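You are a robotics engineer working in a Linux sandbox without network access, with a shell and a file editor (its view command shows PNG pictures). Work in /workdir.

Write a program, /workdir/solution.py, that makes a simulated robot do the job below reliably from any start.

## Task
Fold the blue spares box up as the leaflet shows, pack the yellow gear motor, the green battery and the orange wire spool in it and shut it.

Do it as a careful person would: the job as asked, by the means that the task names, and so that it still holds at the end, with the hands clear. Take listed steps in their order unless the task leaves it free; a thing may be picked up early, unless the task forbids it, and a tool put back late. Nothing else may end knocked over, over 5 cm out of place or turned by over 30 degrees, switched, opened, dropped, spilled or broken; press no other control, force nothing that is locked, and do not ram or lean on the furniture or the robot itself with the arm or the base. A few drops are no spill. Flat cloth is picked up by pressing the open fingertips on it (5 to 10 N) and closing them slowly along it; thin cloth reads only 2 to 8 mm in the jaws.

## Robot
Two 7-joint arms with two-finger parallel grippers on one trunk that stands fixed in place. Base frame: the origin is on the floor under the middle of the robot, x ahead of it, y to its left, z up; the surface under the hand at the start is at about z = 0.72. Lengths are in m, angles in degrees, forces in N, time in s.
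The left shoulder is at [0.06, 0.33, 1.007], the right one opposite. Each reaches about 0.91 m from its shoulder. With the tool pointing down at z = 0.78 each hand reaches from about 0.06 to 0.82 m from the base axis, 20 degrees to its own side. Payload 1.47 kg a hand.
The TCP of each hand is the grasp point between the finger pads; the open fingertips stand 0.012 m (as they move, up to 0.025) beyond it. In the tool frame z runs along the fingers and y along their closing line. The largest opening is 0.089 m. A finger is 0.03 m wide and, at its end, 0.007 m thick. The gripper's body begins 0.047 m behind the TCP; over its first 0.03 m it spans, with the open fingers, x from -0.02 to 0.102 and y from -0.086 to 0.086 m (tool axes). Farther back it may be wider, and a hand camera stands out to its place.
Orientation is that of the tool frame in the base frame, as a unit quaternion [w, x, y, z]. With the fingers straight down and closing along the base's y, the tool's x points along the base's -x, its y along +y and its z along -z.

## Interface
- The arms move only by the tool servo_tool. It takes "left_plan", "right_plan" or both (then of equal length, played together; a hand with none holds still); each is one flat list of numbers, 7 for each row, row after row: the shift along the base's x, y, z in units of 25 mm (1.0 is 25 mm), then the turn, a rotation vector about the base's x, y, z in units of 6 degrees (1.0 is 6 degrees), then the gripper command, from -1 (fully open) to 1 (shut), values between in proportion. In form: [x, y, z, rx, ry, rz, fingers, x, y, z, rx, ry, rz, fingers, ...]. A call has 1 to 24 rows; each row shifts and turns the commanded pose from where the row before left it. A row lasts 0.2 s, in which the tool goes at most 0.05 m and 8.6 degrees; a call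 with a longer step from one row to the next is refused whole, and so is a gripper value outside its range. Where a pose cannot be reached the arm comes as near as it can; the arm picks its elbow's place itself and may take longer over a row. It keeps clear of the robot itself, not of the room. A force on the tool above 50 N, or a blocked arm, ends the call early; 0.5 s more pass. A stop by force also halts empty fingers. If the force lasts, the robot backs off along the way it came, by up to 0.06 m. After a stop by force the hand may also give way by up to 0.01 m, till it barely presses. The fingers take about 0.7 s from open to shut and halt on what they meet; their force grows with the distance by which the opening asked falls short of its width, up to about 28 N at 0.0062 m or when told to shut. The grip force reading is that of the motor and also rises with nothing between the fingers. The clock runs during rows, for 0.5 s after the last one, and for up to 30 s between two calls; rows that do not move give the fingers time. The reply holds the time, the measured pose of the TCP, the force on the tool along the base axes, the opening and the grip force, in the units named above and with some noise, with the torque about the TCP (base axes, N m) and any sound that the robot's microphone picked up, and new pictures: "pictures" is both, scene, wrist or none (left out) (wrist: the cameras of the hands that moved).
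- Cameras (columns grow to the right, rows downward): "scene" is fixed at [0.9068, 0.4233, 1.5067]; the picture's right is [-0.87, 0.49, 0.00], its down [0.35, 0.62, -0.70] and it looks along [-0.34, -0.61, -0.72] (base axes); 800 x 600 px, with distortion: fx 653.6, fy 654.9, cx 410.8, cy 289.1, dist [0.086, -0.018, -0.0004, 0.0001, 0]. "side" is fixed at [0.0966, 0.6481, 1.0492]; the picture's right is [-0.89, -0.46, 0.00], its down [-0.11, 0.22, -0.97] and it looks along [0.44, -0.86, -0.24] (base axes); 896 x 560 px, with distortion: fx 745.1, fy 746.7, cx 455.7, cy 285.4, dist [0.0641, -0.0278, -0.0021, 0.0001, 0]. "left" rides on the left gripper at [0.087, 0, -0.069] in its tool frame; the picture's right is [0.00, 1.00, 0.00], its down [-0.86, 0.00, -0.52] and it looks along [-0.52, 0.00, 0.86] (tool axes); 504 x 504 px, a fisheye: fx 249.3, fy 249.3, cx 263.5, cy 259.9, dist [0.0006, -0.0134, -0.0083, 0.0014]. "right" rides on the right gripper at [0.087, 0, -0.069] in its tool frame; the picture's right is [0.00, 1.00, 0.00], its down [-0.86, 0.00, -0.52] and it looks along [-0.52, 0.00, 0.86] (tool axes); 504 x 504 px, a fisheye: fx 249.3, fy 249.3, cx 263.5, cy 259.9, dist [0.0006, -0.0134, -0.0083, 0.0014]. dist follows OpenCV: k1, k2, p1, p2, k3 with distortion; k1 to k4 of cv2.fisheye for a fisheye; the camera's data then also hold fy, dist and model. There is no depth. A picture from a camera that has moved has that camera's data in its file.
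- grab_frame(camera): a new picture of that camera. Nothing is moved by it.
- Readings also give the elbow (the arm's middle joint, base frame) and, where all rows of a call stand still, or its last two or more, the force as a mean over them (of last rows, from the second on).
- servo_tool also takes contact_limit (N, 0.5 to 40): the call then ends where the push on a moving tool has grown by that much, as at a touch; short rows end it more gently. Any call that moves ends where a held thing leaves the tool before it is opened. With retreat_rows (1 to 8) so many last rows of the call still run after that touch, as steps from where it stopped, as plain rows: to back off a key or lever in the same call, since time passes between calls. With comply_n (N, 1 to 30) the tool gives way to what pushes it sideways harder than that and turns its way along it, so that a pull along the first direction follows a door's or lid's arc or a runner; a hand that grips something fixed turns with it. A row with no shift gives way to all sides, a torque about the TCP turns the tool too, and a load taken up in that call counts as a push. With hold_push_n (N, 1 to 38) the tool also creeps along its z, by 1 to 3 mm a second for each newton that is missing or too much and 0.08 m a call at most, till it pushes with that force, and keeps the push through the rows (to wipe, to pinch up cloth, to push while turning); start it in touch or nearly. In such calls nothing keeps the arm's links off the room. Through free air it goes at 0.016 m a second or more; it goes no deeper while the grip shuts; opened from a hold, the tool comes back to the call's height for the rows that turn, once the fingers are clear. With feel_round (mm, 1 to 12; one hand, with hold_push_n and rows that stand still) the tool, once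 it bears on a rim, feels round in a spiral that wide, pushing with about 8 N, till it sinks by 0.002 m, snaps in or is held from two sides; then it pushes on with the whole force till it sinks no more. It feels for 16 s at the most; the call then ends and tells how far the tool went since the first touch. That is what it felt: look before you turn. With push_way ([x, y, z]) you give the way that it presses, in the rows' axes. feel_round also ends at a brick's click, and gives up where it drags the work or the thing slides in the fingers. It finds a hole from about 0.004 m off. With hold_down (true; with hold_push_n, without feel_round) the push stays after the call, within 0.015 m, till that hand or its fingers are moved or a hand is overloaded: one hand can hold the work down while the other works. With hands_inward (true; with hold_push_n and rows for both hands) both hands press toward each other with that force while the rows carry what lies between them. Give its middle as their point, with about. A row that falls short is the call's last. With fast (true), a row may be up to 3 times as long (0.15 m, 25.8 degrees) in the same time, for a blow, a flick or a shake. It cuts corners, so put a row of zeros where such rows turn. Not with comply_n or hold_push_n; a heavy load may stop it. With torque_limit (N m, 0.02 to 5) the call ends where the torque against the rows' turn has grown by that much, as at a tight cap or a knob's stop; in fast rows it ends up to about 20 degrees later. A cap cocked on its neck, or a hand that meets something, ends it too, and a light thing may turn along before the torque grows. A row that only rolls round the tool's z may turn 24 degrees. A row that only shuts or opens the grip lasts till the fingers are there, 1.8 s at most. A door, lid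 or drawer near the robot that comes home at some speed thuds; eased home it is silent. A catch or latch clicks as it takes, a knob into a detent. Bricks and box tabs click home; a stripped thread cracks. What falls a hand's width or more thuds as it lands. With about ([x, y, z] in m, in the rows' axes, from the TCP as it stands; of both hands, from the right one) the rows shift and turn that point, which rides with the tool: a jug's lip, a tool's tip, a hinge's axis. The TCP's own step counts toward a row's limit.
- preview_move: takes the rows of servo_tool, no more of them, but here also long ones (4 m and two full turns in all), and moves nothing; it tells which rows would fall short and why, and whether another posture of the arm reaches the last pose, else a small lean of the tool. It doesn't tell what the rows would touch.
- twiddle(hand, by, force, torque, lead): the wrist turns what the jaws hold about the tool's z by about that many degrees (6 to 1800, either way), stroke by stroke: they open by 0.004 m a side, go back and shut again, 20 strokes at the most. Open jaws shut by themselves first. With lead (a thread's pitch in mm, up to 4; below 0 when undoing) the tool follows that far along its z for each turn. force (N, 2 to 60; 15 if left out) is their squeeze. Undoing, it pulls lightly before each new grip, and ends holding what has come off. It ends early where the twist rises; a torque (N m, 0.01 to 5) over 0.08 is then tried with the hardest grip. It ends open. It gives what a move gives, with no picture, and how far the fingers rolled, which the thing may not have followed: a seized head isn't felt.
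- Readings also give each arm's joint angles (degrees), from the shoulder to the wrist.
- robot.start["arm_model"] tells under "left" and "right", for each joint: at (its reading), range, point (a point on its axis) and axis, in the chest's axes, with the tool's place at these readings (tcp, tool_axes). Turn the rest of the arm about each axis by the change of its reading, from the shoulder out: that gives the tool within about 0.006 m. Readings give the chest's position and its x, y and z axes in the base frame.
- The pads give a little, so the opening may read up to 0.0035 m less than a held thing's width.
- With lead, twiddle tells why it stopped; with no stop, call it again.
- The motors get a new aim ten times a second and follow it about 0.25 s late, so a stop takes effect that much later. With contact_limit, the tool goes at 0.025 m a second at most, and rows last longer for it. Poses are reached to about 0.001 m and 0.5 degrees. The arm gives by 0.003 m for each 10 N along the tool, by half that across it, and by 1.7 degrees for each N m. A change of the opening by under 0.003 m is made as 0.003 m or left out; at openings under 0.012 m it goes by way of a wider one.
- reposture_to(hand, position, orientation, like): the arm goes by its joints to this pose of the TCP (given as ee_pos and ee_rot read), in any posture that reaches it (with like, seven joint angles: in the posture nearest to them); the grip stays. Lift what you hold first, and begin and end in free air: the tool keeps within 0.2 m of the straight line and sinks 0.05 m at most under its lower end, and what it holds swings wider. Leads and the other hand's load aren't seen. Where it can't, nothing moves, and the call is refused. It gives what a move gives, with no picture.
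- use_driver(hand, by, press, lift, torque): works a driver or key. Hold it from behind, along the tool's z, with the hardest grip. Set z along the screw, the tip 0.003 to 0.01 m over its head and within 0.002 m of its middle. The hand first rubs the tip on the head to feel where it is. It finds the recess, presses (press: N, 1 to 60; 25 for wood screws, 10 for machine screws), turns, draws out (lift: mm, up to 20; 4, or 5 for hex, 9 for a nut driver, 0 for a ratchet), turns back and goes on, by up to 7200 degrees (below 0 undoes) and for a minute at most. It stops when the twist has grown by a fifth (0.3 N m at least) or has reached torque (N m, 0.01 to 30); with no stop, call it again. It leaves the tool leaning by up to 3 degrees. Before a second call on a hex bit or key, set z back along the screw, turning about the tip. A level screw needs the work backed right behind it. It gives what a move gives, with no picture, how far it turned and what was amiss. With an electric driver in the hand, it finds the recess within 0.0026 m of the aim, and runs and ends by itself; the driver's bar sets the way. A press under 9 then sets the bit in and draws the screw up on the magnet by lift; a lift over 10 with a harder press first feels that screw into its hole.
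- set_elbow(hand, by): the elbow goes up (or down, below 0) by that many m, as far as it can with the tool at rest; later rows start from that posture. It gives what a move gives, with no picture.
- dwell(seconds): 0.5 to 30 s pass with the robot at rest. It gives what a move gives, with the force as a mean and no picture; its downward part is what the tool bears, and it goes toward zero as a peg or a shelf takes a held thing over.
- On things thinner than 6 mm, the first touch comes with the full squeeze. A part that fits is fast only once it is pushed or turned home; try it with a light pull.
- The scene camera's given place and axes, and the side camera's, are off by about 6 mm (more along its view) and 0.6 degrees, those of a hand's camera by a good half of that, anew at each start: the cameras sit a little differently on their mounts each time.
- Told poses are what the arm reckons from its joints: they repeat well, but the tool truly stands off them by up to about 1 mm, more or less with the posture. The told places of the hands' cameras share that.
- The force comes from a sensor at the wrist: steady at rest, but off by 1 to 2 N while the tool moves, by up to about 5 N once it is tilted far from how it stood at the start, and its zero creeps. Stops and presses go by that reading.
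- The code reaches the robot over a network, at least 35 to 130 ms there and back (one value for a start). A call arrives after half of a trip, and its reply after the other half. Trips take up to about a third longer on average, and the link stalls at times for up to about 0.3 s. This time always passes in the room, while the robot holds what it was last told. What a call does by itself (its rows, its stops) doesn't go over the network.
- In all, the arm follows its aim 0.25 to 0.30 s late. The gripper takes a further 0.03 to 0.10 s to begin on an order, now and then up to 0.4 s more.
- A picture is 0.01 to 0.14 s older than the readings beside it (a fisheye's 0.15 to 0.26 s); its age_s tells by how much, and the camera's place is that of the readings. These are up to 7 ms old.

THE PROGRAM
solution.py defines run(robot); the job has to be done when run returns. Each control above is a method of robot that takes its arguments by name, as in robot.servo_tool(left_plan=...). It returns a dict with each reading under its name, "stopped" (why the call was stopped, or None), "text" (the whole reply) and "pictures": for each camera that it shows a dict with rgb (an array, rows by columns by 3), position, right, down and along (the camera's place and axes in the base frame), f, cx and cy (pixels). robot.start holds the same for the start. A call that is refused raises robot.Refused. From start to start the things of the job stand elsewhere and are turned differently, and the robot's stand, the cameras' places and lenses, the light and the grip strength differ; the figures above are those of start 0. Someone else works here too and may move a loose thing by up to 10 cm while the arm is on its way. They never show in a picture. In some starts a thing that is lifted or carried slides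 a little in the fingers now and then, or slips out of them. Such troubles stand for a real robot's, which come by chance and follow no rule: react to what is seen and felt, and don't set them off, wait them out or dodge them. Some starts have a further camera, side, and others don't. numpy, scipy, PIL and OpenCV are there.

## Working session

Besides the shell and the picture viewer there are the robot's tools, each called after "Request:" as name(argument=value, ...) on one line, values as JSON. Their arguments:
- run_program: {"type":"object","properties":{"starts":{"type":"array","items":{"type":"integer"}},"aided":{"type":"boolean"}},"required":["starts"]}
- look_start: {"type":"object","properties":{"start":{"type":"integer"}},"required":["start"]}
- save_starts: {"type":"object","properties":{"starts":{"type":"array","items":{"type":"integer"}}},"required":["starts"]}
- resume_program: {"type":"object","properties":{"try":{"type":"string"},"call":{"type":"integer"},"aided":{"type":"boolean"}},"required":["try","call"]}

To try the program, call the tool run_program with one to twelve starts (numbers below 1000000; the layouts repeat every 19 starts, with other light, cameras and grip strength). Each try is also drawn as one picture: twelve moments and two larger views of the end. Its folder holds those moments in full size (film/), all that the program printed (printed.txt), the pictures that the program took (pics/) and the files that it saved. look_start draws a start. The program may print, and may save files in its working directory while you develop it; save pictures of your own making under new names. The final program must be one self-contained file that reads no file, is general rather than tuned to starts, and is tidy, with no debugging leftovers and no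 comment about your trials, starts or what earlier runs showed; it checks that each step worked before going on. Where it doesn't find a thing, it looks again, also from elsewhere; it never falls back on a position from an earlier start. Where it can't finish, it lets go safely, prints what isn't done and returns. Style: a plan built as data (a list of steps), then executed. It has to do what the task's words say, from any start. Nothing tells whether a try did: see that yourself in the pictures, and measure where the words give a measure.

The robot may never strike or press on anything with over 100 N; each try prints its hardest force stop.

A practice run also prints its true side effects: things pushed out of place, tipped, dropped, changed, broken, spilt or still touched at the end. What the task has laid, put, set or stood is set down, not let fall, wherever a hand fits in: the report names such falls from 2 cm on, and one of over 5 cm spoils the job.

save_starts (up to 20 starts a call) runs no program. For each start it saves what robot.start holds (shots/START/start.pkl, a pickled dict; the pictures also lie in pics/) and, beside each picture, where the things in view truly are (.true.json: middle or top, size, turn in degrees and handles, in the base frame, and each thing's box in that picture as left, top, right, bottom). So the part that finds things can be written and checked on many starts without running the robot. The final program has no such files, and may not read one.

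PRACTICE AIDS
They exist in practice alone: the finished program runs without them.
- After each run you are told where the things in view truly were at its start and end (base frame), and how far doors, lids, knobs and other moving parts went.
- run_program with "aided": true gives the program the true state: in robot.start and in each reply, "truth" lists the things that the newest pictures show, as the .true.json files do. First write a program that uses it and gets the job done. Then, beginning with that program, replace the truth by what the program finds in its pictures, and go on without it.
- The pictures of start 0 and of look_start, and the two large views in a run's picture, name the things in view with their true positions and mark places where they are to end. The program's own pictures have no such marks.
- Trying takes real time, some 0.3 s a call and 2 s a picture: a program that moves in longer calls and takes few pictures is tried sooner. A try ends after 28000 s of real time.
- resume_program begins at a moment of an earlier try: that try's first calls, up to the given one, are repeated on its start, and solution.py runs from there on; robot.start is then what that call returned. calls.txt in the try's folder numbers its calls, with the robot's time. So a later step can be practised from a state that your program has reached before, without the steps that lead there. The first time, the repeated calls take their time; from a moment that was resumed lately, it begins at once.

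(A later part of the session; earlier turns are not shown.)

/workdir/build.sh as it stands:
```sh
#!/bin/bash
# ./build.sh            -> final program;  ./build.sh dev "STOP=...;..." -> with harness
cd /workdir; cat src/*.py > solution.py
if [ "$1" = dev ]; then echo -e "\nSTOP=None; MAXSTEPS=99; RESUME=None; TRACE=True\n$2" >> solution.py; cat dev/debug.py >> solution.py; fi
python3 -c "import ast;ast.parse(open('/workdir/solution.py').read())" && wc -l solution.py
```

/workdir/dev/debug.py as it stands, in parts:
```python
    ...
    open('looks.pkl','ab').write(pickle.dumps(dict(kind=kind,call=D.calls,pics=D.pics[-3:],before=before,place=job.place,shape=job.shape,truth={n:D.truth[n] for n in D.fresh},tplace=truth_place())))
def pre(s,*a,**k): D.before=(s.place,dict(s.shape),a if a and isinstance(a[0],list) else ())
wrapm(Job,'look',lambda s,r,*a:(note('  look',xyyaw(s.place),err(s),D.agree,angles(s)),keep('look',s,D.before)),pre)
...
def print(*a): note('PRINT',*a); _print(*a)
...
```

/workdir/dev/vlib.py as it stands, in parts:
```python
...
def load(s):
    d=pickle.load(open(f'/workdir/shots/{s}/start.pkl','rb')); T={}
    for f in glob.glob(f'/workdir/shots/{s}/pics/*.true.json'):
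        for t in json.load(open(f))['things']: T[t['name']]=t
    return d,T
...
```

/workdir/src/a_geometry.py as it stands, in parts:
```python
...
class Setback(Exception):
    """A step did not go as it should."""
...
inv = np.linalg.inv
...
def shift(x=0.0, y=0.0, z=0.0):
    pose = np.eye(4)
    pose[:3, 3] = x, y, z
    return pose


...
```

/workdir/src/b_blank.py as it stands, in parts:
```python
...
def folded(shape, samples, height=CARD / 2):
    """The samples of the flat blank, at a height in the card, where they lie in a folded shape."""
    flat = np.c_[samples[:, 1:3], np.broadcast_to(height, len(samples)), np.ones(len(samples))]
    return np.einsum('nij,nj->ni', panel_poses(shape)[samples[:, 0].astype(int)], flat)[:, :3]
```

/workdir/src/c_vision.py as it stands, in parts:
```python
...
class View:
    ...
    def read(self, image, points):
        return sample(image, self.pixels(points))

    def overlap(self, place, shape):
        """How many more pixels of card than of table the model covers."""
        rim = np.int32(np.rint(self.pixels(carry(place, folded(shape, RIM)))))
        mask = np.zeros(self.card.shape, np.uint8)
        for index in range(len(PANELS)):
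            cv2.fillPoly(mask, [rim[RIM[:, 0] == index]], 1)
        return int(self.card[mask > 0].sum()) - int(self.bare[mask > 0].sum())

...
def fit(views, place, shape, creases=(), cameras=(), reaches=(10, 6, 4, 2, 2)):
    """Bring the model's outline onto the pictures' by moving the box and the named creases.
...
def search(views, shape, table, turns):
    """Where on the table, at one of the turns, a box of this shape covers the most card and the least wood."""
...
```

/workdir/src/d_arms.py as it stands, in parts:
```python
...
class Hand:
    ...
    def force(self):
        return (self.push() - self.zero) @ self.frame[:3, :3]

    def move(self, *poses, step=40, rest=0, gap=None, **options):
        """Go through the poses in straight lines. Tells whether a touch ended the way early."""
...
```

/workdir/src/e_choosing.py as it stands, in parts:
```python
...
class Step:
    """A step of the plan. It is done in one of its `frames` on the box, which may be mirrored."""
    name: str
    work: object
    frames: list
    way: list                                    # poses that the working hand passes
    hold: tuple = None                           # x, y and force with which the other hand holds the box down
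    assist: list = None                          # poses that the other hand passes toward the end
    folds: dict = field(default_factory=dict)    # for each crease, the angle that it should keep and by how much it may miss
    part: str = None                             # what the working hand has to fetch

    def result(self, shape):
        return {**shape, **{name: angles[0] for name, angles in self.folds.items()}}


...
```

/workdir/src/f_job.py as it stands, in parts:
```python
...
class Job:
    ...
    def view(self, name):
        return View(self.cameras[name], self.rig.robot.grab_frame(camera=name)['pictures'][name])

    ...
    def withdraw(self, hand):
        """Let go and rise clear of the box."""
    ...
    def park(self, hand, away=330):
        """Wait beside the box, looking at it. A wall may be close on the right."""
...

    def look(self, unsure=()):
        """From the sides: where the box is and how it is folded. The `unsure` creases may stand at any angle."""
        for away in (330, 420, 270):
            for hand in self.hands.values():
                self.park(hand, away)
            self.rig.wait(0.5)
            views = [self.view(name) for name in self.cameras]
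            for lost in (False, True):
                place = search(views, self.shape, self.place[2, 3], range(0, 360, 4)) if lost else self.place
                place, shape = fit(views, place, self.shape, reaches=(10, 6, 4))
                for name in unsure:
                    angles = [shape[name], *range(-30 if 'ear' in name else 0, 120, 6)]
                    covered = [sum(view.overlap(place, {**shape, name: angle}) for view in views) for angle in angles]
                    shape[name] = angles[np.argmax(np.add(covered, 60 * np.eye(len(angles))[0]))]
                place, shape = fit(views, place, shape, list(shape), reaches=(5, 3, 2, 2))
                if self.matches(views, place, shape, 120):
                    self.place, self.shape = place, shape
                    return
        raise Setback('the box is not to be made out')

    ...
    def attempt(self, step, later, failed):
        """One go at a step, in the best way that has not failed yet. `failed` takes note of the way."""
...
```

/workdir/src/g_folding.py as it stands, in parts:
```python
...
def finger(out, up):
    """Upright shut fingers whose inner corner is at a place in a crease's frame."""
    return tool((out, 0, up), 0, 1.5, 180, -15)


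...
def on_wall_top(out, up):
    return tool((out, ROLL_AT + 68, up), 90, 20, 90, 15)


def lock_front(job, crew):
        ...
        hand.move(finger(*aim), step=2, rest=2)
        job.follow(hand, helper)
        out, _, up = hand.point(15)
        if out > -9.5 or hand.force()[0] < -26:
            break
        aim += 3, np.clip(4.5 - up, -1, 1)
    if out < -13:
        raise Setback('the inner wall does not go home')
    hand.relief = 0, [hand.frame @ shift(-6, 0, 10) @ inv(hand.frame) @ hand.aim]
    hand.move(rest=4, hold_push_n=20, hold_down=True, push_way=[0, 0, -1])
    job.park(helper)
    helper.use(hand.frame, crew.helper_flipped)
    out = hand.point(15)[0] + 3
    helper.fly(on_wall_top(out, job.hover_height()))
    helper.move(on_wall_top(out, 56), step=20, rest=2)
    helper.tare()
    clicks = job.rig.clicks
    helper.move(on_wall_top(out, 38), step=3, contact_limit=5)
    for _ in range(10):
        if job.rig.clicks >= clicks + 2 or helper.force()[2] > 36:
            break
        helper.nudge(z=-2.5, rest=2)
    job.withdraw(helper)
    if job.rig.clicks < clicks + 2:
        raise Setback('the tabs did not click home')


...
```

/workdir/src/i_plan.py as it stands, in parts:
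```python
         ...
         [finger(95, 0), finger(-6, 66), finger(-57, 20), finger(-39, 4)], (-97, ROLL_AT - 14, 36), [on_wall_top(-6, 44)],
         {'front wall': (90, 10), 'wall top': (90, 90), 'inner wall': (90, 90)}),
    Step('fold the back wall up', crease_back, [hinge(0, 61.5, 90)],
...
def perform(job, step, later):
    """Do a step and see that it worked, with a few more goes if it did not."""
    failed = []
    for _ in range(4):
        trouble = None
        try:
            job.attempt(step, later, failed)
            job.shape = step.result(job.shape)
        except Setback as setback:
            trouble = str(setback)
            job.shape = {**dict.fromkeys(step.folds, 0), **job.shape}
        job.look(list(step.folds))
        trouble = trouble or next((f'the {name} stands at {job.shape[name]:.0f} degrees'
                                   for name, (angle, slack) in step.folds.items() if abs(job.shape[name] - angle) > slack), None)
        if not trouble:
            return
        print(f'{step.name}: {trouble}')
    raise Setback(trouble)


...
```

```bash
cd /workdir; cat dev/prim2.py dev/e24.py dev/e13.py; cat dev/vlib.py dev/show.py
```

```text
def lift2(s,h,hinge,n,r,top,d0,d1,looks=()):
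    B=s.B; hinge=np.array(hinge,float); n=np.array(n,float); R=s.Rlift(n)
    L=lambda u,z:B.W((*(hinge+n*u),z),R,0,(-15,0,0))
    def at():
        p,Rm=s.b.pose(h); q=B.inv(p+Rm@[-0.015,0,tipz(0)]); return (q[:2]-hinge)@n,q[2]
    s.over(h,L(r+8,0),75); s.go(h,L(r+8,6),wait=2); f0=s.b.F(h)
    def F():
        f=(np.array(s.b.last[h+'_mean force'])-f0)@B.R; return np.array([f[:2]@n,f[2]])
    s.go(h,L(r+8,-3),step=0.002,contact_limit=4); z=at()[1]; c=np.array([r+3,z]); log=['z%.1f'%z]; d=d0
    for i in range(12):
        s.go(h,L(*c),step=0.003,wait=2); f=F(); log.append('%.1f,%.1f:%.1f,%.1f'%(*at(),*f))
        if f[0]>d-1.5: break
        c+=[-min(3.5,(d-f[0])/1.5),np.clip((f[1]-1.0)/3.5,-0.7,1)]
    u0,z=at(); log.append('|'); a=0; looks=list(looks)
    for i in range(40):
        d=d0 if i<2 else d1
        ax=np.array(cs(a)); c=c+np.array([-ax[1],ax[0]])*(3.0 if i<2 else 6.0)-ax*np.clip((d-f@ax)/2.0,-1.5,2)
        s.go(h,L(*c),step=0.003,wait=2); f=F(); u,w=at(); a=math.degrees(math.atan2(w-z,u-u0+r)); log.append('%.0f,%.0f:%.1f,%.1f'%(u,w,*f))
        if np.hypot(*f)<1: print(*log); raise RuntimeError('slipped')
        if looks and a>looks[0]: s.look('a%.0f'%a); looks.pop(0)
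        if a>top: break
    pass
    return L,c,at,F
def brief(s,tag,keys=('front wall','wall top','inner wall'),cam='scene'):
    s.b.snap(cam); print(tag,[s.b.truth[k]['now'] for k in keys if k in s.b.truth],np.round(s.B.inv(s.b.truth['blue spares box']['centre'])))
Job.look=lambda s,tag,cams=('scene',):[brief(s,tag,cam=c) for c in cams]
Job.look=lambda s,tag,cams=('scene',):[brief(s,tag,('front wall','wall top','inner wall','left side','right side','left front ear','right front ear'),cam=c) for c in cams]
def sayr(s,tag,h='right'):
    o=s.b.last; print(tag,np.round(s.B.inv(s.b.tip(h)),1),np.round(np.array(o.get(h+'_mean force',o[h+'_ft_force']))@s.B.R,1),'g%.1f'%(o[h+'_finger_gap']*1000),o[h+'_grasp_force'],'STOP:'+str(o['stopped'])[:70] if o['stopped'] else '',*[l for l in o['text'].split('\n') if 'sound' in l or 'heard' in l or 'short' in l or 'click' in l])
K=('front wall','wall top','inner wall','left side','right side','left front ear','right front ear','left back ear','right back ear')
Job.look=lambda s,tag,cams=('scene',):[brief(s,tag,K,cam=c) for c in cams]
def relook(s,tag): s.look(tag); s.B=Box(s.b)
def side(s,sx,goal=147.5):
    B=s.B; h='right'
    RH=B.O(90-sx*-45,(-sx,1),30)
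    s.turn('left',(None,RH,1.0)); s.turn('right',(None,s.Rlift((sx,0)),1.0))
    s.hold('left',(-sx*28,12),RH)
    L=s.lift('right',(sx*81.5,0),(sx,0),39.7,36,13)
    def ang():
        p,Rm=s.b.pose(h); q=B.inv(p+Rm@[-0.015,0,tipz(0)]); q0=B.inv(L(0,0)[0]+L(0,0)[1]@[-0.015,0,tipz(0)])
        u=sx*(q[0]-q0[0]); z=q[2]-1.5; return math.degrees(math.atan2(z,u)+math.asin(1.5/math.hypot(u,z)))
    top=150; s.wall(L,h,39.7,12,top)
    for i in range(4):
        a=ang()
        if a>goal-1: break
        t=top+min(8,(goal-a)*1.3); s.wall(L,h,39.7,top,t); top=t
    s.r.dwell(seconds=7); s.look('over %.1f %.1f'%(top,ang()))
    s.wall(L,h,39.7,top,78); s.up('right',0.08); s.up('left',0.08); relook(s,'side')
def ear(s,h,sx,sy,top=152,rho=30,a0=-32):
    B=s.B; R=B.O(90*sy,(sx,0),3); Rb=B.R.T@R
    V=np.array([(x,y,0) for x in(-15,15) for y in(-7,7)]+[(x,y,0) for x in(-8,8) for y in(-12,12)],float)@Rb.T
    def W(a,off=0,z=9):
        c,n=cs(a); u=np.array([-sx*n,sy*c,0]); m=np.array([sx*c,sy*n,0])
        dd=-V@m; w=np.exp((dd-dd.max())/3); t=(w@V)/w.sum()
        return B.W(np.array([sx*82,sy*58.5,z])+u*(rho-t@u)+m*(1.5+dd.max()+off),R)
    s.over(h,W(a0,8),70); s.go(h,W(a0,8))
    s.go(h,*[W(a) for a in np.linspace(a0,top,23)],wait=1); s.r.dwell(seconds=6); s.look('  ear')
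    s.go(h,*[W(a) for a in np.linspace(top,80,9)],W(80,4,80))
Job.ear=ear
def front(s):
    B=s.B; RH=B.O(90,(0,1),30)
    s.turn('left',(None,RH,1.0)); s.turn('right',(None,s.Rlift((0,-1)),1.0))
    s.hold('left',(0,35),RH)
    L,c,at,F=lift2(s,'right',(0,-61.5),(0,-1),85.7,58,9,4.5)
    s.go('right',*[L(u,z) for u,z in ((36,66),(28,58),(20,50),(12,42),(6,35),(3,32),(1,32))],step=0.005,wait=2)
    s.r.dwell(seconds=4); s.look('up')
    s.go('right',L(35,25),L(80,25),L(85,90)); s.look('rel')
def square(s,h,sx):
    B=s.B; R=B.O(90 if h=='left' else -90,(sx,0),15); W=lambda x,z:B.W((sx*(x+6),-20,z),R)
    s.over(h,W(100,33),40); s.go(h,W(100,33),W(82,33),step=0.006,wait=3); s.r.dwell(seconds=4); sayr(s,'sq',h); s.go(h,W(95,33),W(95,75))
K=('back wall','lid','left lid wing','right lid wing','lid flap')
def off(s,h,dz=0.08): s.up(h,dz); s.go(h,(None,None,None),wait=1); s.b.cmd[h]=(s.b.pose(h)[0],s.b.cmd[h][1])
def flap(s,h,hinge,n,r,goal,d,xy,RH,rho=24):
    B=s.B; g=OTHER[h]; n=np.array(n,float)
    s.turn(g,(None,RH,1.0)); s.turn(h,(None,s.Rlift(n),1.0))
    s.hold(g,xy,RH,n=34); p0=s.b.tip(g)
    L=s.lift(h,hinge,n,r,40,d)
    def ang():
        p,Rm=s.b.pose(h); q=B.inv(p+Rm@[-0.015,0,tipz(0)]); q0=B.inv(L(0,0)[0]+L(0,0)[1]@[-0.015,0,tipz(0)])
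        u=(q[:2]-q0[:2])@n; z=q[2]-1.5; return math.degrees(math.atan2(z,u)+math.asin(1.5/math.hypot(u,z)))
    top=goal+4; s.wall(L,h,r,14,top,rho)
    for i in range(4):
        a=ang()
        if a>goal-1: break
        t=top+min(8,(goal-a)*1.3); s.wall(L,h,r,top,t,rho); top=t
    s.r.dwell(seconds=7); sayr(s,'',h); s.look('over %.1f %.1f'%(top,ang()))
    s.wall(L,h,r,top,goal*0.5,rho); off(s,h); off(s,g); relook(s,'set')
def brief(s,tag,keys,cam='scene'):
    o=s.b.snap(cam); t=o['truth']; t=t['things'] if isinstance(t,dict) else t; fresh={x['name'].replace('blue spares box ','') for x in t}
    print(tag,' '.join('%s%s'%(s.b.truth[k]['now'],'' if k in fresh else '?') if k in s.b.truth else '-' for k in keys),np.round(s.B.inv(s.b.truth['blue spares box']['centre'])),*(['lidpivot',np.round(s.B.inv(s.b.truth['lid']['pivot']))] if 'lid' in keys and 'lid' in fresh else []))
def pinchraise(s,h='left',sx=-1,top=60):
    B=s.B; R0=B.O(90,(0,1),45); G=24
    s.turn(h,(None,R0,gcmd(G/1000)))
    def W(a,g):
        Q=rot([1,0,0],a); p=np.array([0,61.5,1.5])+Q@(np.array([sx*75,158,17])-[0,61.5,1.5]); R=B.R@Q@B.R.T@R0
        return (B.W(p,R,3)[0],R,gcmd(g/1000))
    s.over(h,W(0,G),60); s.go(h,W(0,G),wait=1); s.go(h,W(0,0),wait=5)
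    s.go(h,*[W(a,0) for a in range(5,top+1,5)]); s.r.dwell(seconds=6); s.go(h,*[W(a,0) for a in range(top-5,34,-5)],wait=2); s.look('')
    s.go(h,W(35,G),wait=4); s.go(h,(s.b.cmd[h][0]-s.b.cmd[h][1][:,2]*0.07,None,None)); s.up(h,0.05)
def shut(s,h='left',yr=-51.5,start=(170,30,123,33,25),back=82):
    B=s.B; g=OTHER[h]
    RH=B.O(-90,(0,-1),20); R=B.O(90,(0,1),40)
    s.turn(g,(None,RH,1.0)); s.turn(h,(None,R,1.0)); s.go(h,(None,None,1.0),wait=3)
    G=lambda y,z:B.W((0,y,z),RH,0,(-15,0,0))
    s.over(g,G(yr,55),50); s.go(g,G(yr,55),wait=2); s.go(g,G(yr,40),step=0.002,contact_limit=4); s.up(g,-0.003,wait=2); sayr(s,'hold')
    L=lambda u,z,R=R:B.W((0,61.5+u,z),R,0,(-15,0,0))
    s.over(h,L(*start[:2]),80); s.go(h,L(*start[:2]),L(*start[2:4]),step=0.01)
    s.go(h,*[L(r*cs(a)[0]+1.5*cs(a)[1],1.5+r*cs(a)[1]) for a,r in zip(range(start[4],91,5),np.linspace(127,112,20))],step=0.008)
    for a in (15,30,45,55,60,65,70,73,76,79,82,85,88,90,92,94,96):
        c,n=cs(a); t=40-a*0.1; Ra=B.O(90,(0,1),t)
        low=max(0,30*(math.sin(math.radians(t))*n-math.cos(math.radians(t))*c))
        o=s.go(h,L(-70*n+(1.5+low)*c,43.5+70*c+(1.5+low)*n,Ra),step=0.004,wait=2)
        if a in(60,70,76,82,85,88,92,96): sayr(s,a,h); s.look('')
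        if a==back: s.go(g,(s.b.cmd[g][0]+B.R@[0,-0.004,0],None,None),wait=1)
        if s.b.F(h)[2]>20: break
    s.b.take(s.r.dwell(seconds=2))
    s.up(h,0.02); s.look('rel'); s.up(h,0.12); s.look('rel'); off(s,g); s.b.take(s.r.dwell(seconds=5)); s.look('',('scene','side'))
def shut2(s,h='left',start=(170,30,123,33,25),S=62):
    B=s.B; g=OTHER[h]
    RH=B.O(-90,(0,-1),30); R=B.O(90,(0,1),35)
    s.turn(g,(None,RH,1.0)); s.turn(h,(None,R,1.0)); s.go(h,(None,None,1.0),wait=3)
    G=lambda y,z,R=RH:B.W((0,y,z),R,0,(-15,0,0))
    s.over(g,G(-58,55),50); s.go(g,G(-58,55),wait=2); s.go(g,G(-58,40),step=0.002,contact_limit=4); s.up(g,-0.003,wait=2); sayr(s,'hold')
    L=lambda u,z,R=R:B.W((0,61.5+u,z),R,0,(-15,0,0))
    s.over(h,L(*start[:2]),80); s.go(h,L(*start[:2]),L(*start[2:4]),step=0.01)
    s.go(h,*[L(r*cs(a)[0]+1.5*cs(a)[1],1.5+r*cs(a)[1]) for a,r in zip(np.linspace(start[4],90,12),np.linspace(125,42+S,12))],step=0.008)
    def W(a):
        c,n=cs(a); t=35-a*0.2; Ra=B.O(90,(0,1),t)
        low=max(0,30*(math.sin(math.radians(t))*n-math.cos(math.radians(t))*c))
        e=S if low==0 else S+30*(math.sin(math.radians(t))*c+math.cos(math.radians(t))*n)
        return L(-e*n+(1.5+low)*c,42.5+e*c+(1.5+low)*n,Ra) if False else L(-S*n+(1.5+low)*c,42.5+S*c+(1.5+low)*n,Ra)
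    s.go(h,*[W(a) for a in range(4,69,8)],step=0.004,wait=2); sayr(s,'68',h); s.look('')
    RV=B.O(-90,(0,-1),6)
    s.go(g,G(-66,52),G(-80,58,RV),wait=1); s.look('free')
    for y,z in ((-71,58),(-65,51),(-58,47),(-51,46.5)):
        s.go(g,G(y,z,RV),step=0.003,wait=2); sayr(s,y,g); s.look('')
    for a in (74,80,86,90,94,98,102,106):
        o=s.go(h,W(a),step=0.004,wait=2); sayr(s,a,h); s.look('')
        if a==80: s.go(g,G(-62,47,RV),wait=1)
        if s.b.F(h)[2]>18: break
    s.b.take(s.r.dwell(seconds=6))
    s.up(h,0.03); s.look('rel'); s.up(h,0.12); s.look('rel'); off(s,g); s.b.take(s.r.dwell(seconds=20)); s.look('',('scene','side'))
K=('back wall','lid','left lid wing','right lid wing','lid flap','left back ear','right back ear')
def run(robot):
    s=Job(robot); B=s.B; h='left'; g='right'; s.look('0'); out=False
    s.up(h,-0.001)
    for i in range(14):
        o=s.go(h,(s.b.cmd[h][0]+B.R@[0,-0.0006,-0.003],None,None),wait=2); sayr(s,i,h); s.look('')
        if not out and s.b.truth['lid']['now']>80: out=True; s.go(g,(s.b.cmd[g][0]+B.R@[0,-0.012,0.002],None,None),wait=1)
        if s.b.F(h)[2]>20: break
    s.b.take(s.r.dwell(seconds=6))
    for i in range(5): s.up(h,0.003,wait=2); sayr(s,i,h); s.look('rel')
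    s.up(h,0.12); s.look('rel'); off(s,g); s.b.take(s.r.dwell(seconds=30)); s.look('',('scene','side'))
K=('front wall','wall top','inner wall','left side','right side')
def run(robot):
    s=Job(robot); B=s.B; h='right'; RH=B.O(0,(0,1),35); X=-45
    s.up('left',0.002); s.b.cmd['left']=s.b.pose('left'); s.up('left',0.06)
    s.hold('left',(X,38),RH,n=36); y0=B.inv(s.b.tip('left'))[1]
    L,c,at,F=lift2(s,'right',(X,-61.5),(0,-1),89,58,9,4.5)
    s.go(h,*[L(u,z) for u,z in ((36,66),(28,60),(20,58),(10,58),(2,62),(-6,66),(-14,63),(-22,56),(-30,50),(-42,46),(-50,40),(-56,30),(-57,20),(-56,12),(-55,6),(-52,3))],step=0.004,wait=2); sayr(s,'rolled'); s.look('')
    c=np.array([-47,3.]); 
    for i in range(14):
        o=s.go(h,L(*c),step=0.002,wait=2); f=F(); u,z=at(); sh=B.inv(s.b.tip('left'))[1]-y0; Y=-61.5-(u+30)-sh
        print('%.1f,%.1f sh%.1f'%(Y,z,sh),np.round(f,1),end=' '); s.look('')
        if Y<-52 or f[0]<-26: break
        c+=[3,np.clip(4.5-z,-1,1)]
    s.go(h,(None,None,None),wait=4,hold_push_n=20,hold_down=True,push_way=[0,0,-1]); sayr(s,'anchor'); s.look('')
    s.b.cmd['left']=s.b.pose('left'); s.up('left',0.06); sayr(s,'free'); s.look('')
    p,R=s.b.pose(h); Y=B.inv(p+R@[0.015,0,tipz(0)])[1]
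    R=B.O(0,(1,0),20); W=lambda z:B.W((68,Y-3,z),R,0,(15,0,0))
    s.go('left',B.W((68,40,70),R,0,(15,0,0)),W(65)); s.go('left',W(52),wait=2); sayr(s,'above','left')
    for z in (47,45,43,41,39,37,35,33):
        o=s.go('left',W(z),step=0.002,wait=2); sayr(s,z,'left'); s.look('   ')
        if s.b.truth['wall top']['now']>87: break
    s.up('left',0.08); s.go(h,(s.b.pose(h)[0]+B.R@[0,0.005,0.004],None,None)); s.up(h,0.1); s.look('rel',('scene','right'))
import glob,json,pickle,os,time
from PIL import Image
src=''.join(open('/workdir/src/'+f).read() for f in sorted(os.listdir('/workdir/src')) if f.endswith('.py'))
exec(compile(src,'all.py','exec'))
np.set_printoptions(suppress=True,linewidth=200,precision=2)
def loadpic(path):
    p=json.load(open(path.replace('.png','.json'))); p['rgb']=np.array(Image.open(path).convert('RGB')); return p
def load(s):
    d=pickle.load(open(f'/workdir/shots/{s}/start.pkl','rb')); T={}
    for f in glob.glob(f'/workdir/shots/{s}/pics/*.true.json'):
        for t in json.load(open(f))['things']: T[t['name']]=t
    return d,T
def runviews(run,lo=0,hi=10**6,cams=None):
    cams=cams if cams is not None else {}
    V=[]
    for f in sorted(glob.glob(f'/workdir/runs/{run}/pics/*.png'),key=lambda f:int(os.path.basename(f).split('_')[0])):
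        n,c=os.path.basename(f)[:-4].split('_')
        if lo<=int(n)<=hi and c!='side':
            v=View(cams.setdefault(c,Camera()),loadpic(f)); v.name=c; v.n=int(n); V.append(v)
    return V,cams
def xyyaw(p): return np.array([*p[:3,3],bearing(p[0,0],p[1,0])])
def draw(view,place,shape,scale=2,crop=True):
    im=cv2.resize(view.lens['rgb'],None,fx=scale,fy=scale,interpolation=cv2.INTER_CUBIC)
    w,f,sp,n=view.silhouette(place,shape); off,ag=view.edges(sp,n,2)
    for p,o,a in zip(sp,off,ag): cv2.circle(im,tuple(np.int32(np.rint((p+0.5)*scale-0.5))),1,(0,255,0) if np.isfinite(o) else (255,0,0) if a else (255,255,0),-1)
    if crop and len(sp):
        c=(sp.min(0)+sp.max(0))/2*scale; r=(sp.max(0)-sp.min(0)).max()/2*scale+20
        im=cv2.warpAffine(im,np.float32([[250/r,0,250-c[0]*250/r],[0,250/r,250-c[1]*250/r]]),(500,500),flags=cv2.INTER_AREA)
    return im
def sheet(ims,path,n=4):
    ims=list(ims)
    while len(ims)%n: ims.append(ims[0]*0)
    cv2.imwrite(path,np.vstack([np.hstack(ims[i:i+n]) for i in range(0,len(ims),n)])[...,::-1])
MID={'front wall':(0,-82.1),'wall top':(0,-105.9),'inner wall':(0,-129),'back wall':(0,82),'lid':(0,159),'lid flap':(0,232.5)}
PIV={'front wall':(0,-61.5),'wall top':(0,-102.5),'inner wall':(0,-109.3),'back wall':(0,61.5),'lid':(0,102.6),'lid flap':(0,215.5)}
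for sd,sg in (('left',-1),('right',1)):
    PIV.update({sd+' side':(81.5*sg,0),sd+' front ear':(102.6*sg,-58.3),sd+' back ear':(102.6*sg,58.3),sd+' lid wing':(77*sg,159.4)})
def truepose(s):
    T=load(s)[1]; A=[(0,0)]; B=[T['blue spares box']['centre'][:2]]
    for k,v in PIV.items():
        if 'blue spares box '+k in T: A.append(v); B.append(T['blue spares box '+k]['pivot'][:2])
    A=np.array(A,float); B=np.array(B)*1000; a=A-A.mean(0); b=B-B.mean(0)
    yaw=bearing((a*b).sum(),(a[:,0]*b[:,1]-a[:,1]*b[:,0]).sum()); R=turn(Z,yaw)
    return shift(*(B.mean(0)-R[:2,:2]@A.mean(0)),720.0)@R
exec(open('/workdir/dev/vlib.py').read())
import sys
def looks(run):
    f=open(f'/workdir/runs/{run}/looks.pkl','rb'); L=[]
    while True:
        try: L.append(pickle.load(f))
        except EOFError: return L
def cams_of(run):
    st=pickle.load(open(sorted(glob.glob(f'/workdir/runs/{run}/state_*.pkl'))[0],'rb')); C={}
    for k,c in st['cameras'].items(): C[k]=Camera(); vars(C[k]).update(c)
    return C
def pics_of(run):
    fs=sorted(glob.glob(f'/workdir/runs/{run}/pics/*.png'),key=lambda f:int(os.path.basename(f).split('_')[0]))
    return {(int(os.path.basename(f).split('_')[0]),os.path.basename(f)[:-4].split('_')[1]):f for f in fs}
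```

```bash
cd /workdir; ls runs | tail -5; sed -n '/roll the front/,$p' runs/050_start8/log.txt | head -40; awk '$1>=318 && $1<=360' runs/050_start8/trace.txt
```

```text
045_start8
048_start5
048_start8
049_start8
050_start8
 280   458 STEP roll the front wall over and lock it
 283   464   over left [-2.4 -1.2 -0.1] err[-1.7 -2.6  0.1 -0. ] [148   1] [  9   5   3 131  27  63 129]
 290   474   crew right   merit [0.7] hold F [ 0.  -0.7 33.5]
 293   479   over right [2.3 1.2 0. ] err[ 0.2 -1.   0.1  0.4] [131   2] [ 39  -1   3 138  -1  43 136]
 328   537    >> heard: click, click
 353   573   look [407.4  98.3 720.1  -0.7] err[ 0.  -1.6  0.1 -0.1] [663  15] FW 115/89 WT 22/88 IW -2/91 LS 95/90 RS 94/90 LFE 99/90 LBE 83/88? RFE 90/90 RBE 90/89?
 353   573 PRINT roll the front wall over and lock it: the tabs did not click home
 353   573   slide ((0, 'left', 0), 2, array([447.4, 138.3, 720.1,  14.3]), array([0.9, 0.4, 0.5, 0.7, 1. , 0.4, 1. ])) 4.3s
 357   584   over left [-4.8 -1.6 -1.3] err[-4.8 -3.3  0.1 -1.4] [173  49] [ 25  10   2 120   0  49 118]
 369   602   look [446.9 141.6 720.1  14.4] err[ 0.3 -1.5  0.1  0.1] [530  12] FW 114/89 WT 22/88 IW -1/91 LS 96/90 RS 93/90? LFE 99/90 LBE 82/88 RFE 89/90 RBE 90/89?
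 372   605   over right [ 1.   0.1 -0.3] err[ 1.3 -1.5  0.1 -0.2] [142  37] [ 55  25   1 107 -41  31 -15]
 379   617   crew left  mirror merit [0.9] hold F [ 1.   0.6 35.6]
 382   622   over left [-2.6  1.2 -0.5] err[-2.3 -1.2  0.1 -0.6] [54 20] [ 35  25   0  98   1  55 -40]
 406   654   look [447.2 142.2 720.1  14.3] err[ 0.  -1.5  0.1 -0.2] [536  11] FW 114/89 WT 22/88 IW -1/91 LS 95/90 RS 93/90? LFE 99/90 LBE 82/88 RFE 88/90 RBE 90/89?
 406   654 PRINT roll the front wall over and lock it: the edge of the flap was not felt
 406   654   slide None 4.1s
 409   661   over left [ 0.2 -1.6  0.2] err[ 0.5 -3.1  0.1 -0.1] [126  47] [  8  -7   1 146  48  37 -14]
 416   672   crew right  mirror merit [0.9] hold F [ 0.2 -0.3 33.7]
 419   676   over right [-0.5  3.  -0.4] err[-0.2  0.   0.1 -0.4] [97 29] [ 34  24   0 100  -1  56 110]
 442   707   look [447.1 142.4 720.1  14.3] err[-0.  -1.3  0.1 -0.3] [535   9] FW 115/89 WT 22/88 IW -2/91 LS 96/90 RS 93/90? LFE 100/90 LBE 81/88 RFE 89/90 RBE 90/89?
 442   707 PRINT roll the front wall over and lock it: the edge of the flap was not felt
 442   707   slide None 4.3s
 445   718   over left [-2.2 -1.8  0.1] err[-2.2 -3.1  0.1 -0.2] [128  13] [  9   3  -1 131  31  62 137]
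 452   730   crew right   merit [0.9] hold F [ 0.2 -1.4 34.6]
 455   733   over right [6.  3.  0.5] err[ 3.7 -0.   0.1  0.5] [99  0] [ 34   9   3 120  -2  50 114]
 478   767   look [447.  142.2 720.1  14.2] err[-0.1 -1.4  0.1 -0.4] [527   9] FW 115/89 WT 21/88 IW -2/91 LS 96/90 RS 93/90? LFE 100/90 LBE 80/88 RFE 88/90 RBE 90/89?
 478   767 PRINT roll the front wall over and lock it: the edge of the flap was not felt
 478   767 PRINT Stopped the edge of the flap was not felt
 478   767 END real 820
318 522.5 r 4 c-[-54.2   0.6   6.3] c+[-24.2   0.9   6.6] F[-10.1  -0.1   0.8] g0.0 
319 523.9 r 4 c-[-53.4   0.5   6.6] c+[-23.4   0.9   6.6] F[-14.4   1.7   0.1] g0.0 
320 525.2 r 4 c-[-52.4   0.4   6.8] c+[-22.4   0.8   6.7] F[-16.4   1.6   0.6] g0.0 
321 526.8 r 5 c-[-49.2   0.5   7.5] c+[-19.2   0.9   7.4] F[-14.9  -0.    5. ] g0.0 
322 528.2 r 4 c-[-48.    0.4   7.6] c+[-18.    0.9   7.5] F[-16.9   0.6   5.5] g0.0 
323 529.6 r 4 c-[-46.7   0.5   7.7] c+[-16.7   1.    7.4] F[-17.9  -0.7   6.7] g0.0 
324 531.0 r 4 c-[-44.2   0.5   7.7] c+[-14.2   1.1   7.4] F[-19.   -0.5   7.2] g0.0 
325 532.3 r 4 c-[-41.9   0.6   7.7] c+[-11.9   1.2   7.4] F[-19.5  -1.1   9. ] g0.0 
326 533.9 r 4 c-[-39.7   1.    7.1] c+[-9.7  1.5  6.8] F[-19.3  -0.5  10.9] g0.0 
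327 535.3 r 4 c-[-37.8   1.    5.7] c+[-7.8  1.5  5.6] F[-22.7  -0.1   9.2] g0.0 
328 536.7 r 4 c-[-38.4   1.1   2.7] c+[-8.4  1.6  2.6] F[-19.   -1.9  16.5] g0.0 
329 537.7 l 2 c-[400.7 143.3 725.1] c+[380.  165.  725.1] F[-0.3 -0.3  0.8] g0.0 
330 539.3 l 5 c-[400.9 142.8 830.5] c+[380.3 164.5 830.4] F[ 0.2  0.  -0.1] g0.0 
333 548.7 l 5 c-[ 2.6 82.1 65.6] c+[  2.7 110.3  55.4] F[-0.1  0.3 -1.2] g0.0 
334 550.4 l 6 c-[ 2.1 81.2 55.2] c+[  2.1 109.4  44.9] F[-0.5  0.1  1. ] g0.0 STOP
335 551.6 l 3 c-[ 2.4 81.7 54.8] c+[  2.4 109.8  44.5] F[-2.2 -2.7  6.1] g0.0 
336 552.8 l 3 c-[ 2.5 81.8 54.6] c+[  2.5 110.   44.4] F[-2.8 -3.8 10.5] g0.0 
337 554.0 l 3 c-[ 2.6 82.  54.3] c+[  2.6 110.2  44.1] F[-3.9 -5.6 15. ] g0.0 
338 555.1 l 3 c-[ 2.8 82.1 54.2] c+[  2.8 110.3  44. ] F[-5.1 -7.5 19.4] g0.0 
339 556.3 l 3 c-[ 3.  82.3 54. ] c+[  3.  110.5  43.8] F[ -6.8 -10.1  25.7] g0.0 
340 557.5 l 3 c-[ 3.  82.4 53.7] c+[  3.1 110.6  43.6] F[ -7.1 -10.5  29.4] g0.0 
341 558.7 l 3 c-[ 3.3 82.6 53.6] c+[  3.4 110.8  43.5] F[ -8.3 -12.3  33.6] g0.0 
342 559.9 l 3 c-[ 3.7 82.9 53.4] c+[  3.8 111.1  43.3] F[ -9.8 -15.   39.9] g0.0 
343 561.2 l 4 c-[444.2  48.9 817. ] c+[472.4  48.1 806.7] F[ 0.1 -0.1  0.1] g0.0 
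344 562.2 r 2 c-[367.8  82.6 722.6] c+[367.2  52.6 723. ] F[2.4 2.1 7.2] g0.0 
345 563.8 r 5 c-[364.9  78.1 824.3] c+[364.3  48.1 825.1] F[-0.2 -0.3  0.1] g0.0 
346 564.8 l 2 c-[444.1  48.8 834.9] c+[472.3  48.  824.6] F[0.  0.1 0. ] g0.0 
348 568.0 r 2 c-[364.7  77.6 829.8] c+[364.1  47.6 830.6] F[-0.2 -0.1  0.1] g0.0 
356 584.5 l 2 c-[  0.2 -15.3 130.7] c+[  0.3  14.7 130.7] F[ 0.  -1.   0.1] g33.9 
358 586.0 l 4 c-[  0.1 -14.7  55.5] c+[ 0.  15.3 55.5] F[-0.2 -0.1 -0. ] g33.9 
359 588.2 l 8 c-[ -0.2 -14.1  17.2] c+[-0.3 15.9 17.2] F[-0.2 -0.1 -0.1] g33.9 
360 590.1 l 5 c-[ -0.8 -14.7  16.9] c+[-0.9 15.3 16.9] F[-0.3 -0.  -0.1] g2.9 
```

```bash
cd /workdir; ls runs/050_start8; ls runs/050_start8/pics | sort -n | tail -30; ls start0/pics; ls *.png 2>/dev/null
```

```text
calls.txt
film
film.png
log.txt
looks.pkl
pics
printed.txt
room.pkl
solution.py
state_141.pkl
state_169.pkl
state_196.pkl
state_224.pkl
state_252.pkl
state_266.pkl
state_280.pkl
trace.txt
417_right.json
417_right.png
427_left.json
427_left.png
450_scene.json
450_scene.png
451_left.json
451_left.png
452_right.json
452_right.png
455_left.json
455_left.png
465_right.json
465_right.png
487_scene.json
487_scene.png
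488_left.json
488_left.png
489_right.json
489_right.png
492_left.json
492_left.png
502_right.json
502_right.png
524_scene.json
524_scene.png
525_left.json
525_left.png
526_right.json
526_right.png
000_left.json
000_left.png
000_right.json
000_right.png
000_scene.json
000_scene.png
000_side.json
000_side.png
```

```bash
cd /workdir; ls runs/048_start8/pics | sort -n | grep png | head -30; python3 - <<'E'
import json,glob
for s in (0,8):
    T={}
    for f in glob.glob(f'/workdir/shots/{s}/pics/*.true.json'):
        for t in json.load(open(f))['things']: T[t['name']]=t
    for n,t in T.items():
        if 'spares box ' not in n: print(s,{k:v for k,v in t.items() if k!='box'})
E
```

```text
000_left.png
000_right.png
000_scene.png
000_side.png
006_scene.png
007_left.png
008_right.png
011_scene.png
012_left.png
013_right.png
016_left.png
020_left.png
023_left.png
027_left.png
036_right.png
039_right.png
043_right.png
047_right.png
052_right.png
064_left.png
098_scene.png
099_left.png
100_right.png
105_right.png
115_scene.png
116_left.png
117_right.png
120_right.png
132_left.png
166_scene.png
0 {'name': 'blue spares box', 'centre': [0.554, 0.058, 0.721], 'size': [0.163, 0.123, 0.003], 'yaw': 180.0, 'tilt': 0, 'foot_top_z': [0.72, 0.723]}
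0 {'name': 'yellow gear motor', 'centre': [0.482, -0.351, 0.735], 'size': [0.036, 0.061, 0.022], 'yaw': 15.0, 'tilt': 0, 'foot_top_z': [0.724, 0.746]}
0 {'name': 'green battery', 'centre': [0.566, -0.33, 0.733], 'size': [0.068, 0.037, 0.019], 'yaw': -75.0, 'tilt': 0, 'foot_top_z': [0.724, 0.743]}
0 {'name': 'orange wire spool', 'centre': [0.65, -0.308, 0.738], 'size': [0.048, 0.048, 0.028], 'yaw': -75.0, 'tilt': 0, 'foot_top_z': [0.724, 0.752]}
0 {'name': 'picking tray', 'centre': [0.568, -0.33, 0.724], 'size': [0.136, 0.276, 0.009], 'yaw': -75.0, 'tilt': 0, 'foot_top_z': [0.72, 0.729]}
8 {'name': 'blue spares box', 'centre': [0.363, 0.038, 0.721], 'size': [0.163, 0.123, 0.003], 'yaw': -92.0, 'tilt': 0, 'foot_top_z': [0.72, 0.723]}
8 {'name': 'yellow gear motor', 'centre': [0.534, -0.153, 0.735], 'size': [0.036, 0.061, 0.022], 'yaw': -176.0, 'tilt': 0, 'foot_top_z': [0.724, 0.746]}
8 {'name': 'green battery', 'centre': [0.448, -0.156, 0.733], 'size': [0.068, 0.037, 0.019], 'yaw': 94.0, 'tilt': 0, 'foot_top_z': [0.724, 0.743]}
8 {'name': 'orange wire spool', 'centre': [0.361, -0.162, 0.738], 'size': [0.048, 0.048, 0.028], 'yaw': 94.0, 'tilt': 0, 'foot_top_z': [0.724, 0.752]}
```

View /workdir/start0/pics/000_scene.png

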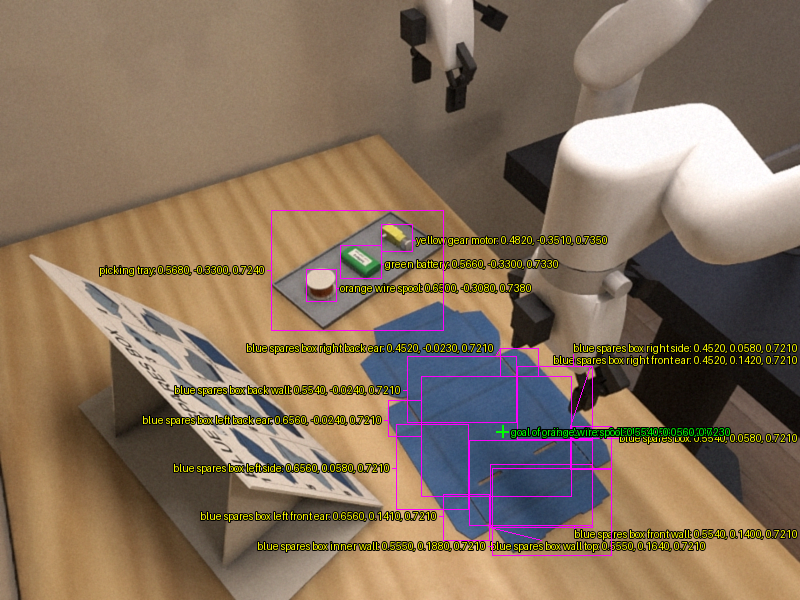

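```bash
cd /workdir; python3 - <<'E'
import re
def sub(path,a,b):
    s=open(path).read(); assert s.count(a)==1,(path,a,s.count(a)); open(path,'w').write(s.replace(a,b))
sub('src/g_folding.py','''    hand.relief = 0, [hand.frame @ shift(-6, 0, 10) @ inv(hand.frame) @ hand.aim]
    hand.move(rest=4, hold_push_n=20, hold_down=True, push_way=[0, 0, -1])
    job.park(helper)
''','''    hand.relief = 0, [hand.frame @ finger(out - 34, aim[1] + up) @ hand.roll for up in (4, 12)]
    hand.move(rest=5, hold_push_n=20, hold_down=True, push_way=[0, 0, -1])
    if job.rig.clicks < crew.step.clicks:
        press_tabs(job, crew)


def press_tabs(job, crew):
    """While one hand keeps the inner wall home, the other presses on the wall's top."""
    hand, helper = crew.worker, crew.helper
    job.park(helper)
    hand.relief = 0, [hand.frame @ shift(-6, 0, 10) @ inv(hand.frame) @ hand.aim]
''')
sub('src/g_folding.py','''    clicks = job.rig.clicks
    helper.move(on_wall_top(out, 38)''','''    helper.move(on_wall_top(out, 38)''')
sub('src/g_folding.py','''job.rig.clicks >= clicks + 2 or helper.force()[2] > 36''','''job.rig.clicks >= crew.step.clicks or helper.force()[2] > 36''')
sub('src/g_folding.py','''    job.withdraw(helper)
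    if job.rig.clicks < clicks + 2:
        raise Setback('the tabs did not click home')
''','''    job.withdraw(helper)
''')
sub('src/e_choosing.py','''    part: str = None ''','''    clicks: int = 0                              # how many tabs have to click home
    part: str = None ''')
sub('src/i_plan.py','''{'front wall': (90, 10), 'wall top': (90, 90), 'inner wall': (90, 90)}),''','''{'front wall': (90, 10), 'wall top': (90, 90), 'inner wall': (90, 90)}, clicks=2),''')
sub('src/i_plan.py','''    failed = []
    for _ in range(4):
        trouble = None
        try:
            job.attempt(step, later, failed)
            job.shape = step.result(job.shape)
        except Setback as setback:
            trouble = str(setback)
            job.shape = {**dict.fromkeys(step.folds, 0), **job.shape}
        job.look(list(step.folds))
''','''    failed, job.rig.clicks = [], 0
    for _ in range(4):
        trouble = None
        try:
            job.attempt(step, later, failed)
        except Setback as setback:
            trouble = str(setback)
        job.look(step)
        if step.clicks:
            trouble = None if job.rig.clicks >= step.clicks else trouble or 'the tabs did not click home'
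''')
sub('src/f_job.py','''    def look(self, unsure=()):
        """From the sides: where the box is and how it is folded. The `unsure` creases may stand at any angle."""
''','''    def guess_shape(self, views, place, step):
        """After a step its creases may stand at any angle; those that it aimed at are the likeliest."""
        def covered(shape):
            return sum(view.overlap(place, shape) for view in views)

        guesses = [step.result(self.shape), {**dict.fromkeys(step.folds, 0), **self.shape}]
        for shape, name in itertools.product(guesses, step.folds):
            angles = range(-30 if 'ear' in name else 0, 120, 6)
            most, angle = max((covered({**shape, name: angle}), angle) for angle in angles)
            if most > covered(shape) + 60:
                shape[name] = angle
        return guesses[covered(guesses[1]) > covered(guesses[0]) + 60]

    def look(self, step=None):
        """From the sides: where the box is and how it is folded."""
''')
sub('src/f_job.py','''                place = search(views, self.shape, self.place[2, 3], range(0, 360, 4)) if lost else self.place
                place, shape = fit(views, place, self.shape, reaches=(10, 6, 4))
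                for name in unsure:
                    angles = [shape[name], *range(-30 if 'ear' in name else 0, 120, 6)]
                    covered = [sum(view.overlap(place, {**shape, name: angle}) for view in views) for angle in angles]
                    shape[name] = angles[np.argmax(np.add(covered, 60 * np.eye(len(angles))[0]))]
''','''                shape = step.result(self.shape) if step else self.shape
                place = search(views, shape, self.place[2, 3], range(0, 360, 4)) if lost else self.place
                place = fit(views, place, shape, reaches=(10, 6, 4))[0]
                shape = self.guess_shape(views, place, step) if step else shape
''')
E
sed -i "s/a if a and isinstance(a\[0\],list) else ()/list(a[0].folds) if a and isinstance(a[0],Step) else ()/" dev/debug.py
./build.sh dev "RESUME=('050_start8',280)"
```

```text
1261 solution.py
```

Request:
resume_program(try="runs/050_start8", call=280, aided=true)

```text
start 8: the program ran to its end; ended at 813 s after 229 calls; force stops 1, the hardest at 51 N; side effects: none; picture: runs/051_start8/film.png
truly, at the start (base frame, m): blue spares box middle [0.363, 0.038, 0.721], turned -92.0 degrees; yellow gear motor middle [0.534, -0.153, 0.735], turned -176.0 degrees; blue spares box inside top [0.364, 0.038, 0.723], turned -92.0 degrees; green battery middle [0.448, -0.156, 0.733], turned 94.0 degrees; orange wire spool middle [0.361, -0.162, 0.738], turned 94.0 degrees; blue spares box left back ear middle [0.448, 0.137, 0.721], turned to 0.0 degrees (shut 90.0, open 0.0); blue spares box back wall middle [0.445, 0.035, 0.721], turned to -0.0 degrees (shut 90.0, open 0.0); blue spares box left lid wing middle [0.528, 0.124, 0.721], turned to 0.0 degrees (shut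 90.0, open 0.0); blue spares box lid middle [0.522, 0.032, 0.721], turned to -0.0 degrees (shut 90.0, open 0.0); blue spares box left side middle [0.367, 0.14, 0.721], turned to 0.0 degrees (shut 90.0, open 0.0); blue spares box lid flap middle [0.594, 0.029, 0.721], turned to 0.0 degrees (shut 90.0, open 0.0); blue spares box right back ear middle [0.441, -0.067, 0.721], turned to 0.0 degrees (shut 90.0, open 0.0); blue spares box right lid wing middle [0.521, -0.06, 0.721], turned to 0.0 degrees (shut 90.0, open 0.0); blue spares box left front ear middle [0.283, 0.143, 0.721], turned to -0.0 degrees (shut 90.0, open 0.0); blue spares box front wall middle [0.281, 0.041, 0.721], turned to -0.0 degrees (shut 90.0, open 0.0); blue spares box right side middle [0.359, -0.064, 0.721], turned to 0.0 degrees (shut 90.0, open 0.0)
truly, at the end (base frame, m): blue spares box middle [0.445, 0.237, 0.721], turned 179.0 degrees; yellow gear motor middle [0.534, -0.153, 0.735], turned -176.0 degrees; blue spares box inside top [0.445, 0.236, 0.723], turned 179.0 degrees; green battery middle [0.448, -0.156, 0.733], turned 94.0 degrees; orange wire spool middle [0.361, -0.162, 0.738], turned 94.0 degrees; picking tray middle [0.446, -0.157, 0.724], turned 94.0 degrees; blue spares box lid flap middle [0.441, 0.019, 0.783], turned to 1.1 degrees (shut 90.0, open 0.0); blue spares box wall top middle [0.446, 0.296, 0.763], turned to 83.6 degrees (shut 90.0, open 0.0); blue spares box front wall middle [0.446, 0.299, 0.742], turned to 89.3 degrees (shut 90.0, open 0.0); blue spares box right front ear middle [0.391, 0.297, 0.742], turned to 89.5 degrees (shut 90.0, open 0.0); blue spares box inner wall middle [0.446, 0.292, 0.743], turned to 95.4 degrees (shut 90.0, open 0.0);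 blue spares box left front ear middle [0.502, 0.295, 0.742], turned to 89.5 degrees (shut 90.0, open 0.0); blue spares box right side middle [0.364, 0.239, 0.742], turned to 90.4 degrees (shut 90.0, open 0.0); blue spares box lid middle [0.443, 0.084, 0.751], turned to 18.6 degrees (shut 90.0, open 0.0); blue spares box right lid wing middle [0.351, 0.083, 0.752], turned to 0.2 degrees (shut 90.0, open 0.0); blue spares box left side middle [0.527, 0.236, 0.742], turned to 90.4 degrees (shut 90.0, open 0.0)
truly, parts that move: blue spares box left back ear turns from 90 (shut) to 0 (open) degrees: 0 at the start, -21.2 to 0 on the way, -20.8 at the end; blue spares box back wall turns from 90 (shut) to 0 (open) degrees: -0 at the start, -0.2 to 25.7 on the way, 7.1 at the end; blue spares box left lid wing turns from 90 (shut) to 0 (open) degrees: 0 at the start, 0 to 0.1 on the way, 0.1 at the end; blue spares box lid turns from 90 (shut) to 0 (open) degrees: -0 at the start, -0.1 to 32.8 on the way, 18.6 at the end; blue spares box left side turns from 90 (shut) to 0 (open) degrees: 0 at the start, 0 to 90.8 on the way, 90.4 at the end; blue spares box lid flap turns from 90 (shut) to 0 (open) degrees: 0 at the start, 0 to 2.7 on the way, 1.1 at the end; blue spares box right back ear turns from 90 (shut) to 0 (open) degrees: 0 at the start, -20 to 152.9 on the way, 89.3 at the end; blue spares box right lid wing turns from 90 (shut) to 0 (open) degrees: 0 at the start, 0 to 0.3 on the way, 0.2 at the end
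fold the back wall up: the back wall stands at 5 degrees
fold the back wall up: the fingers slipped off the edge of the flap
fold the back wall up: the fingers slipped off the edge of the flap
fold the back wall up: the fingers slipped off the edge of the flap
Stopped the fingers slipped off the edge of the flap
```

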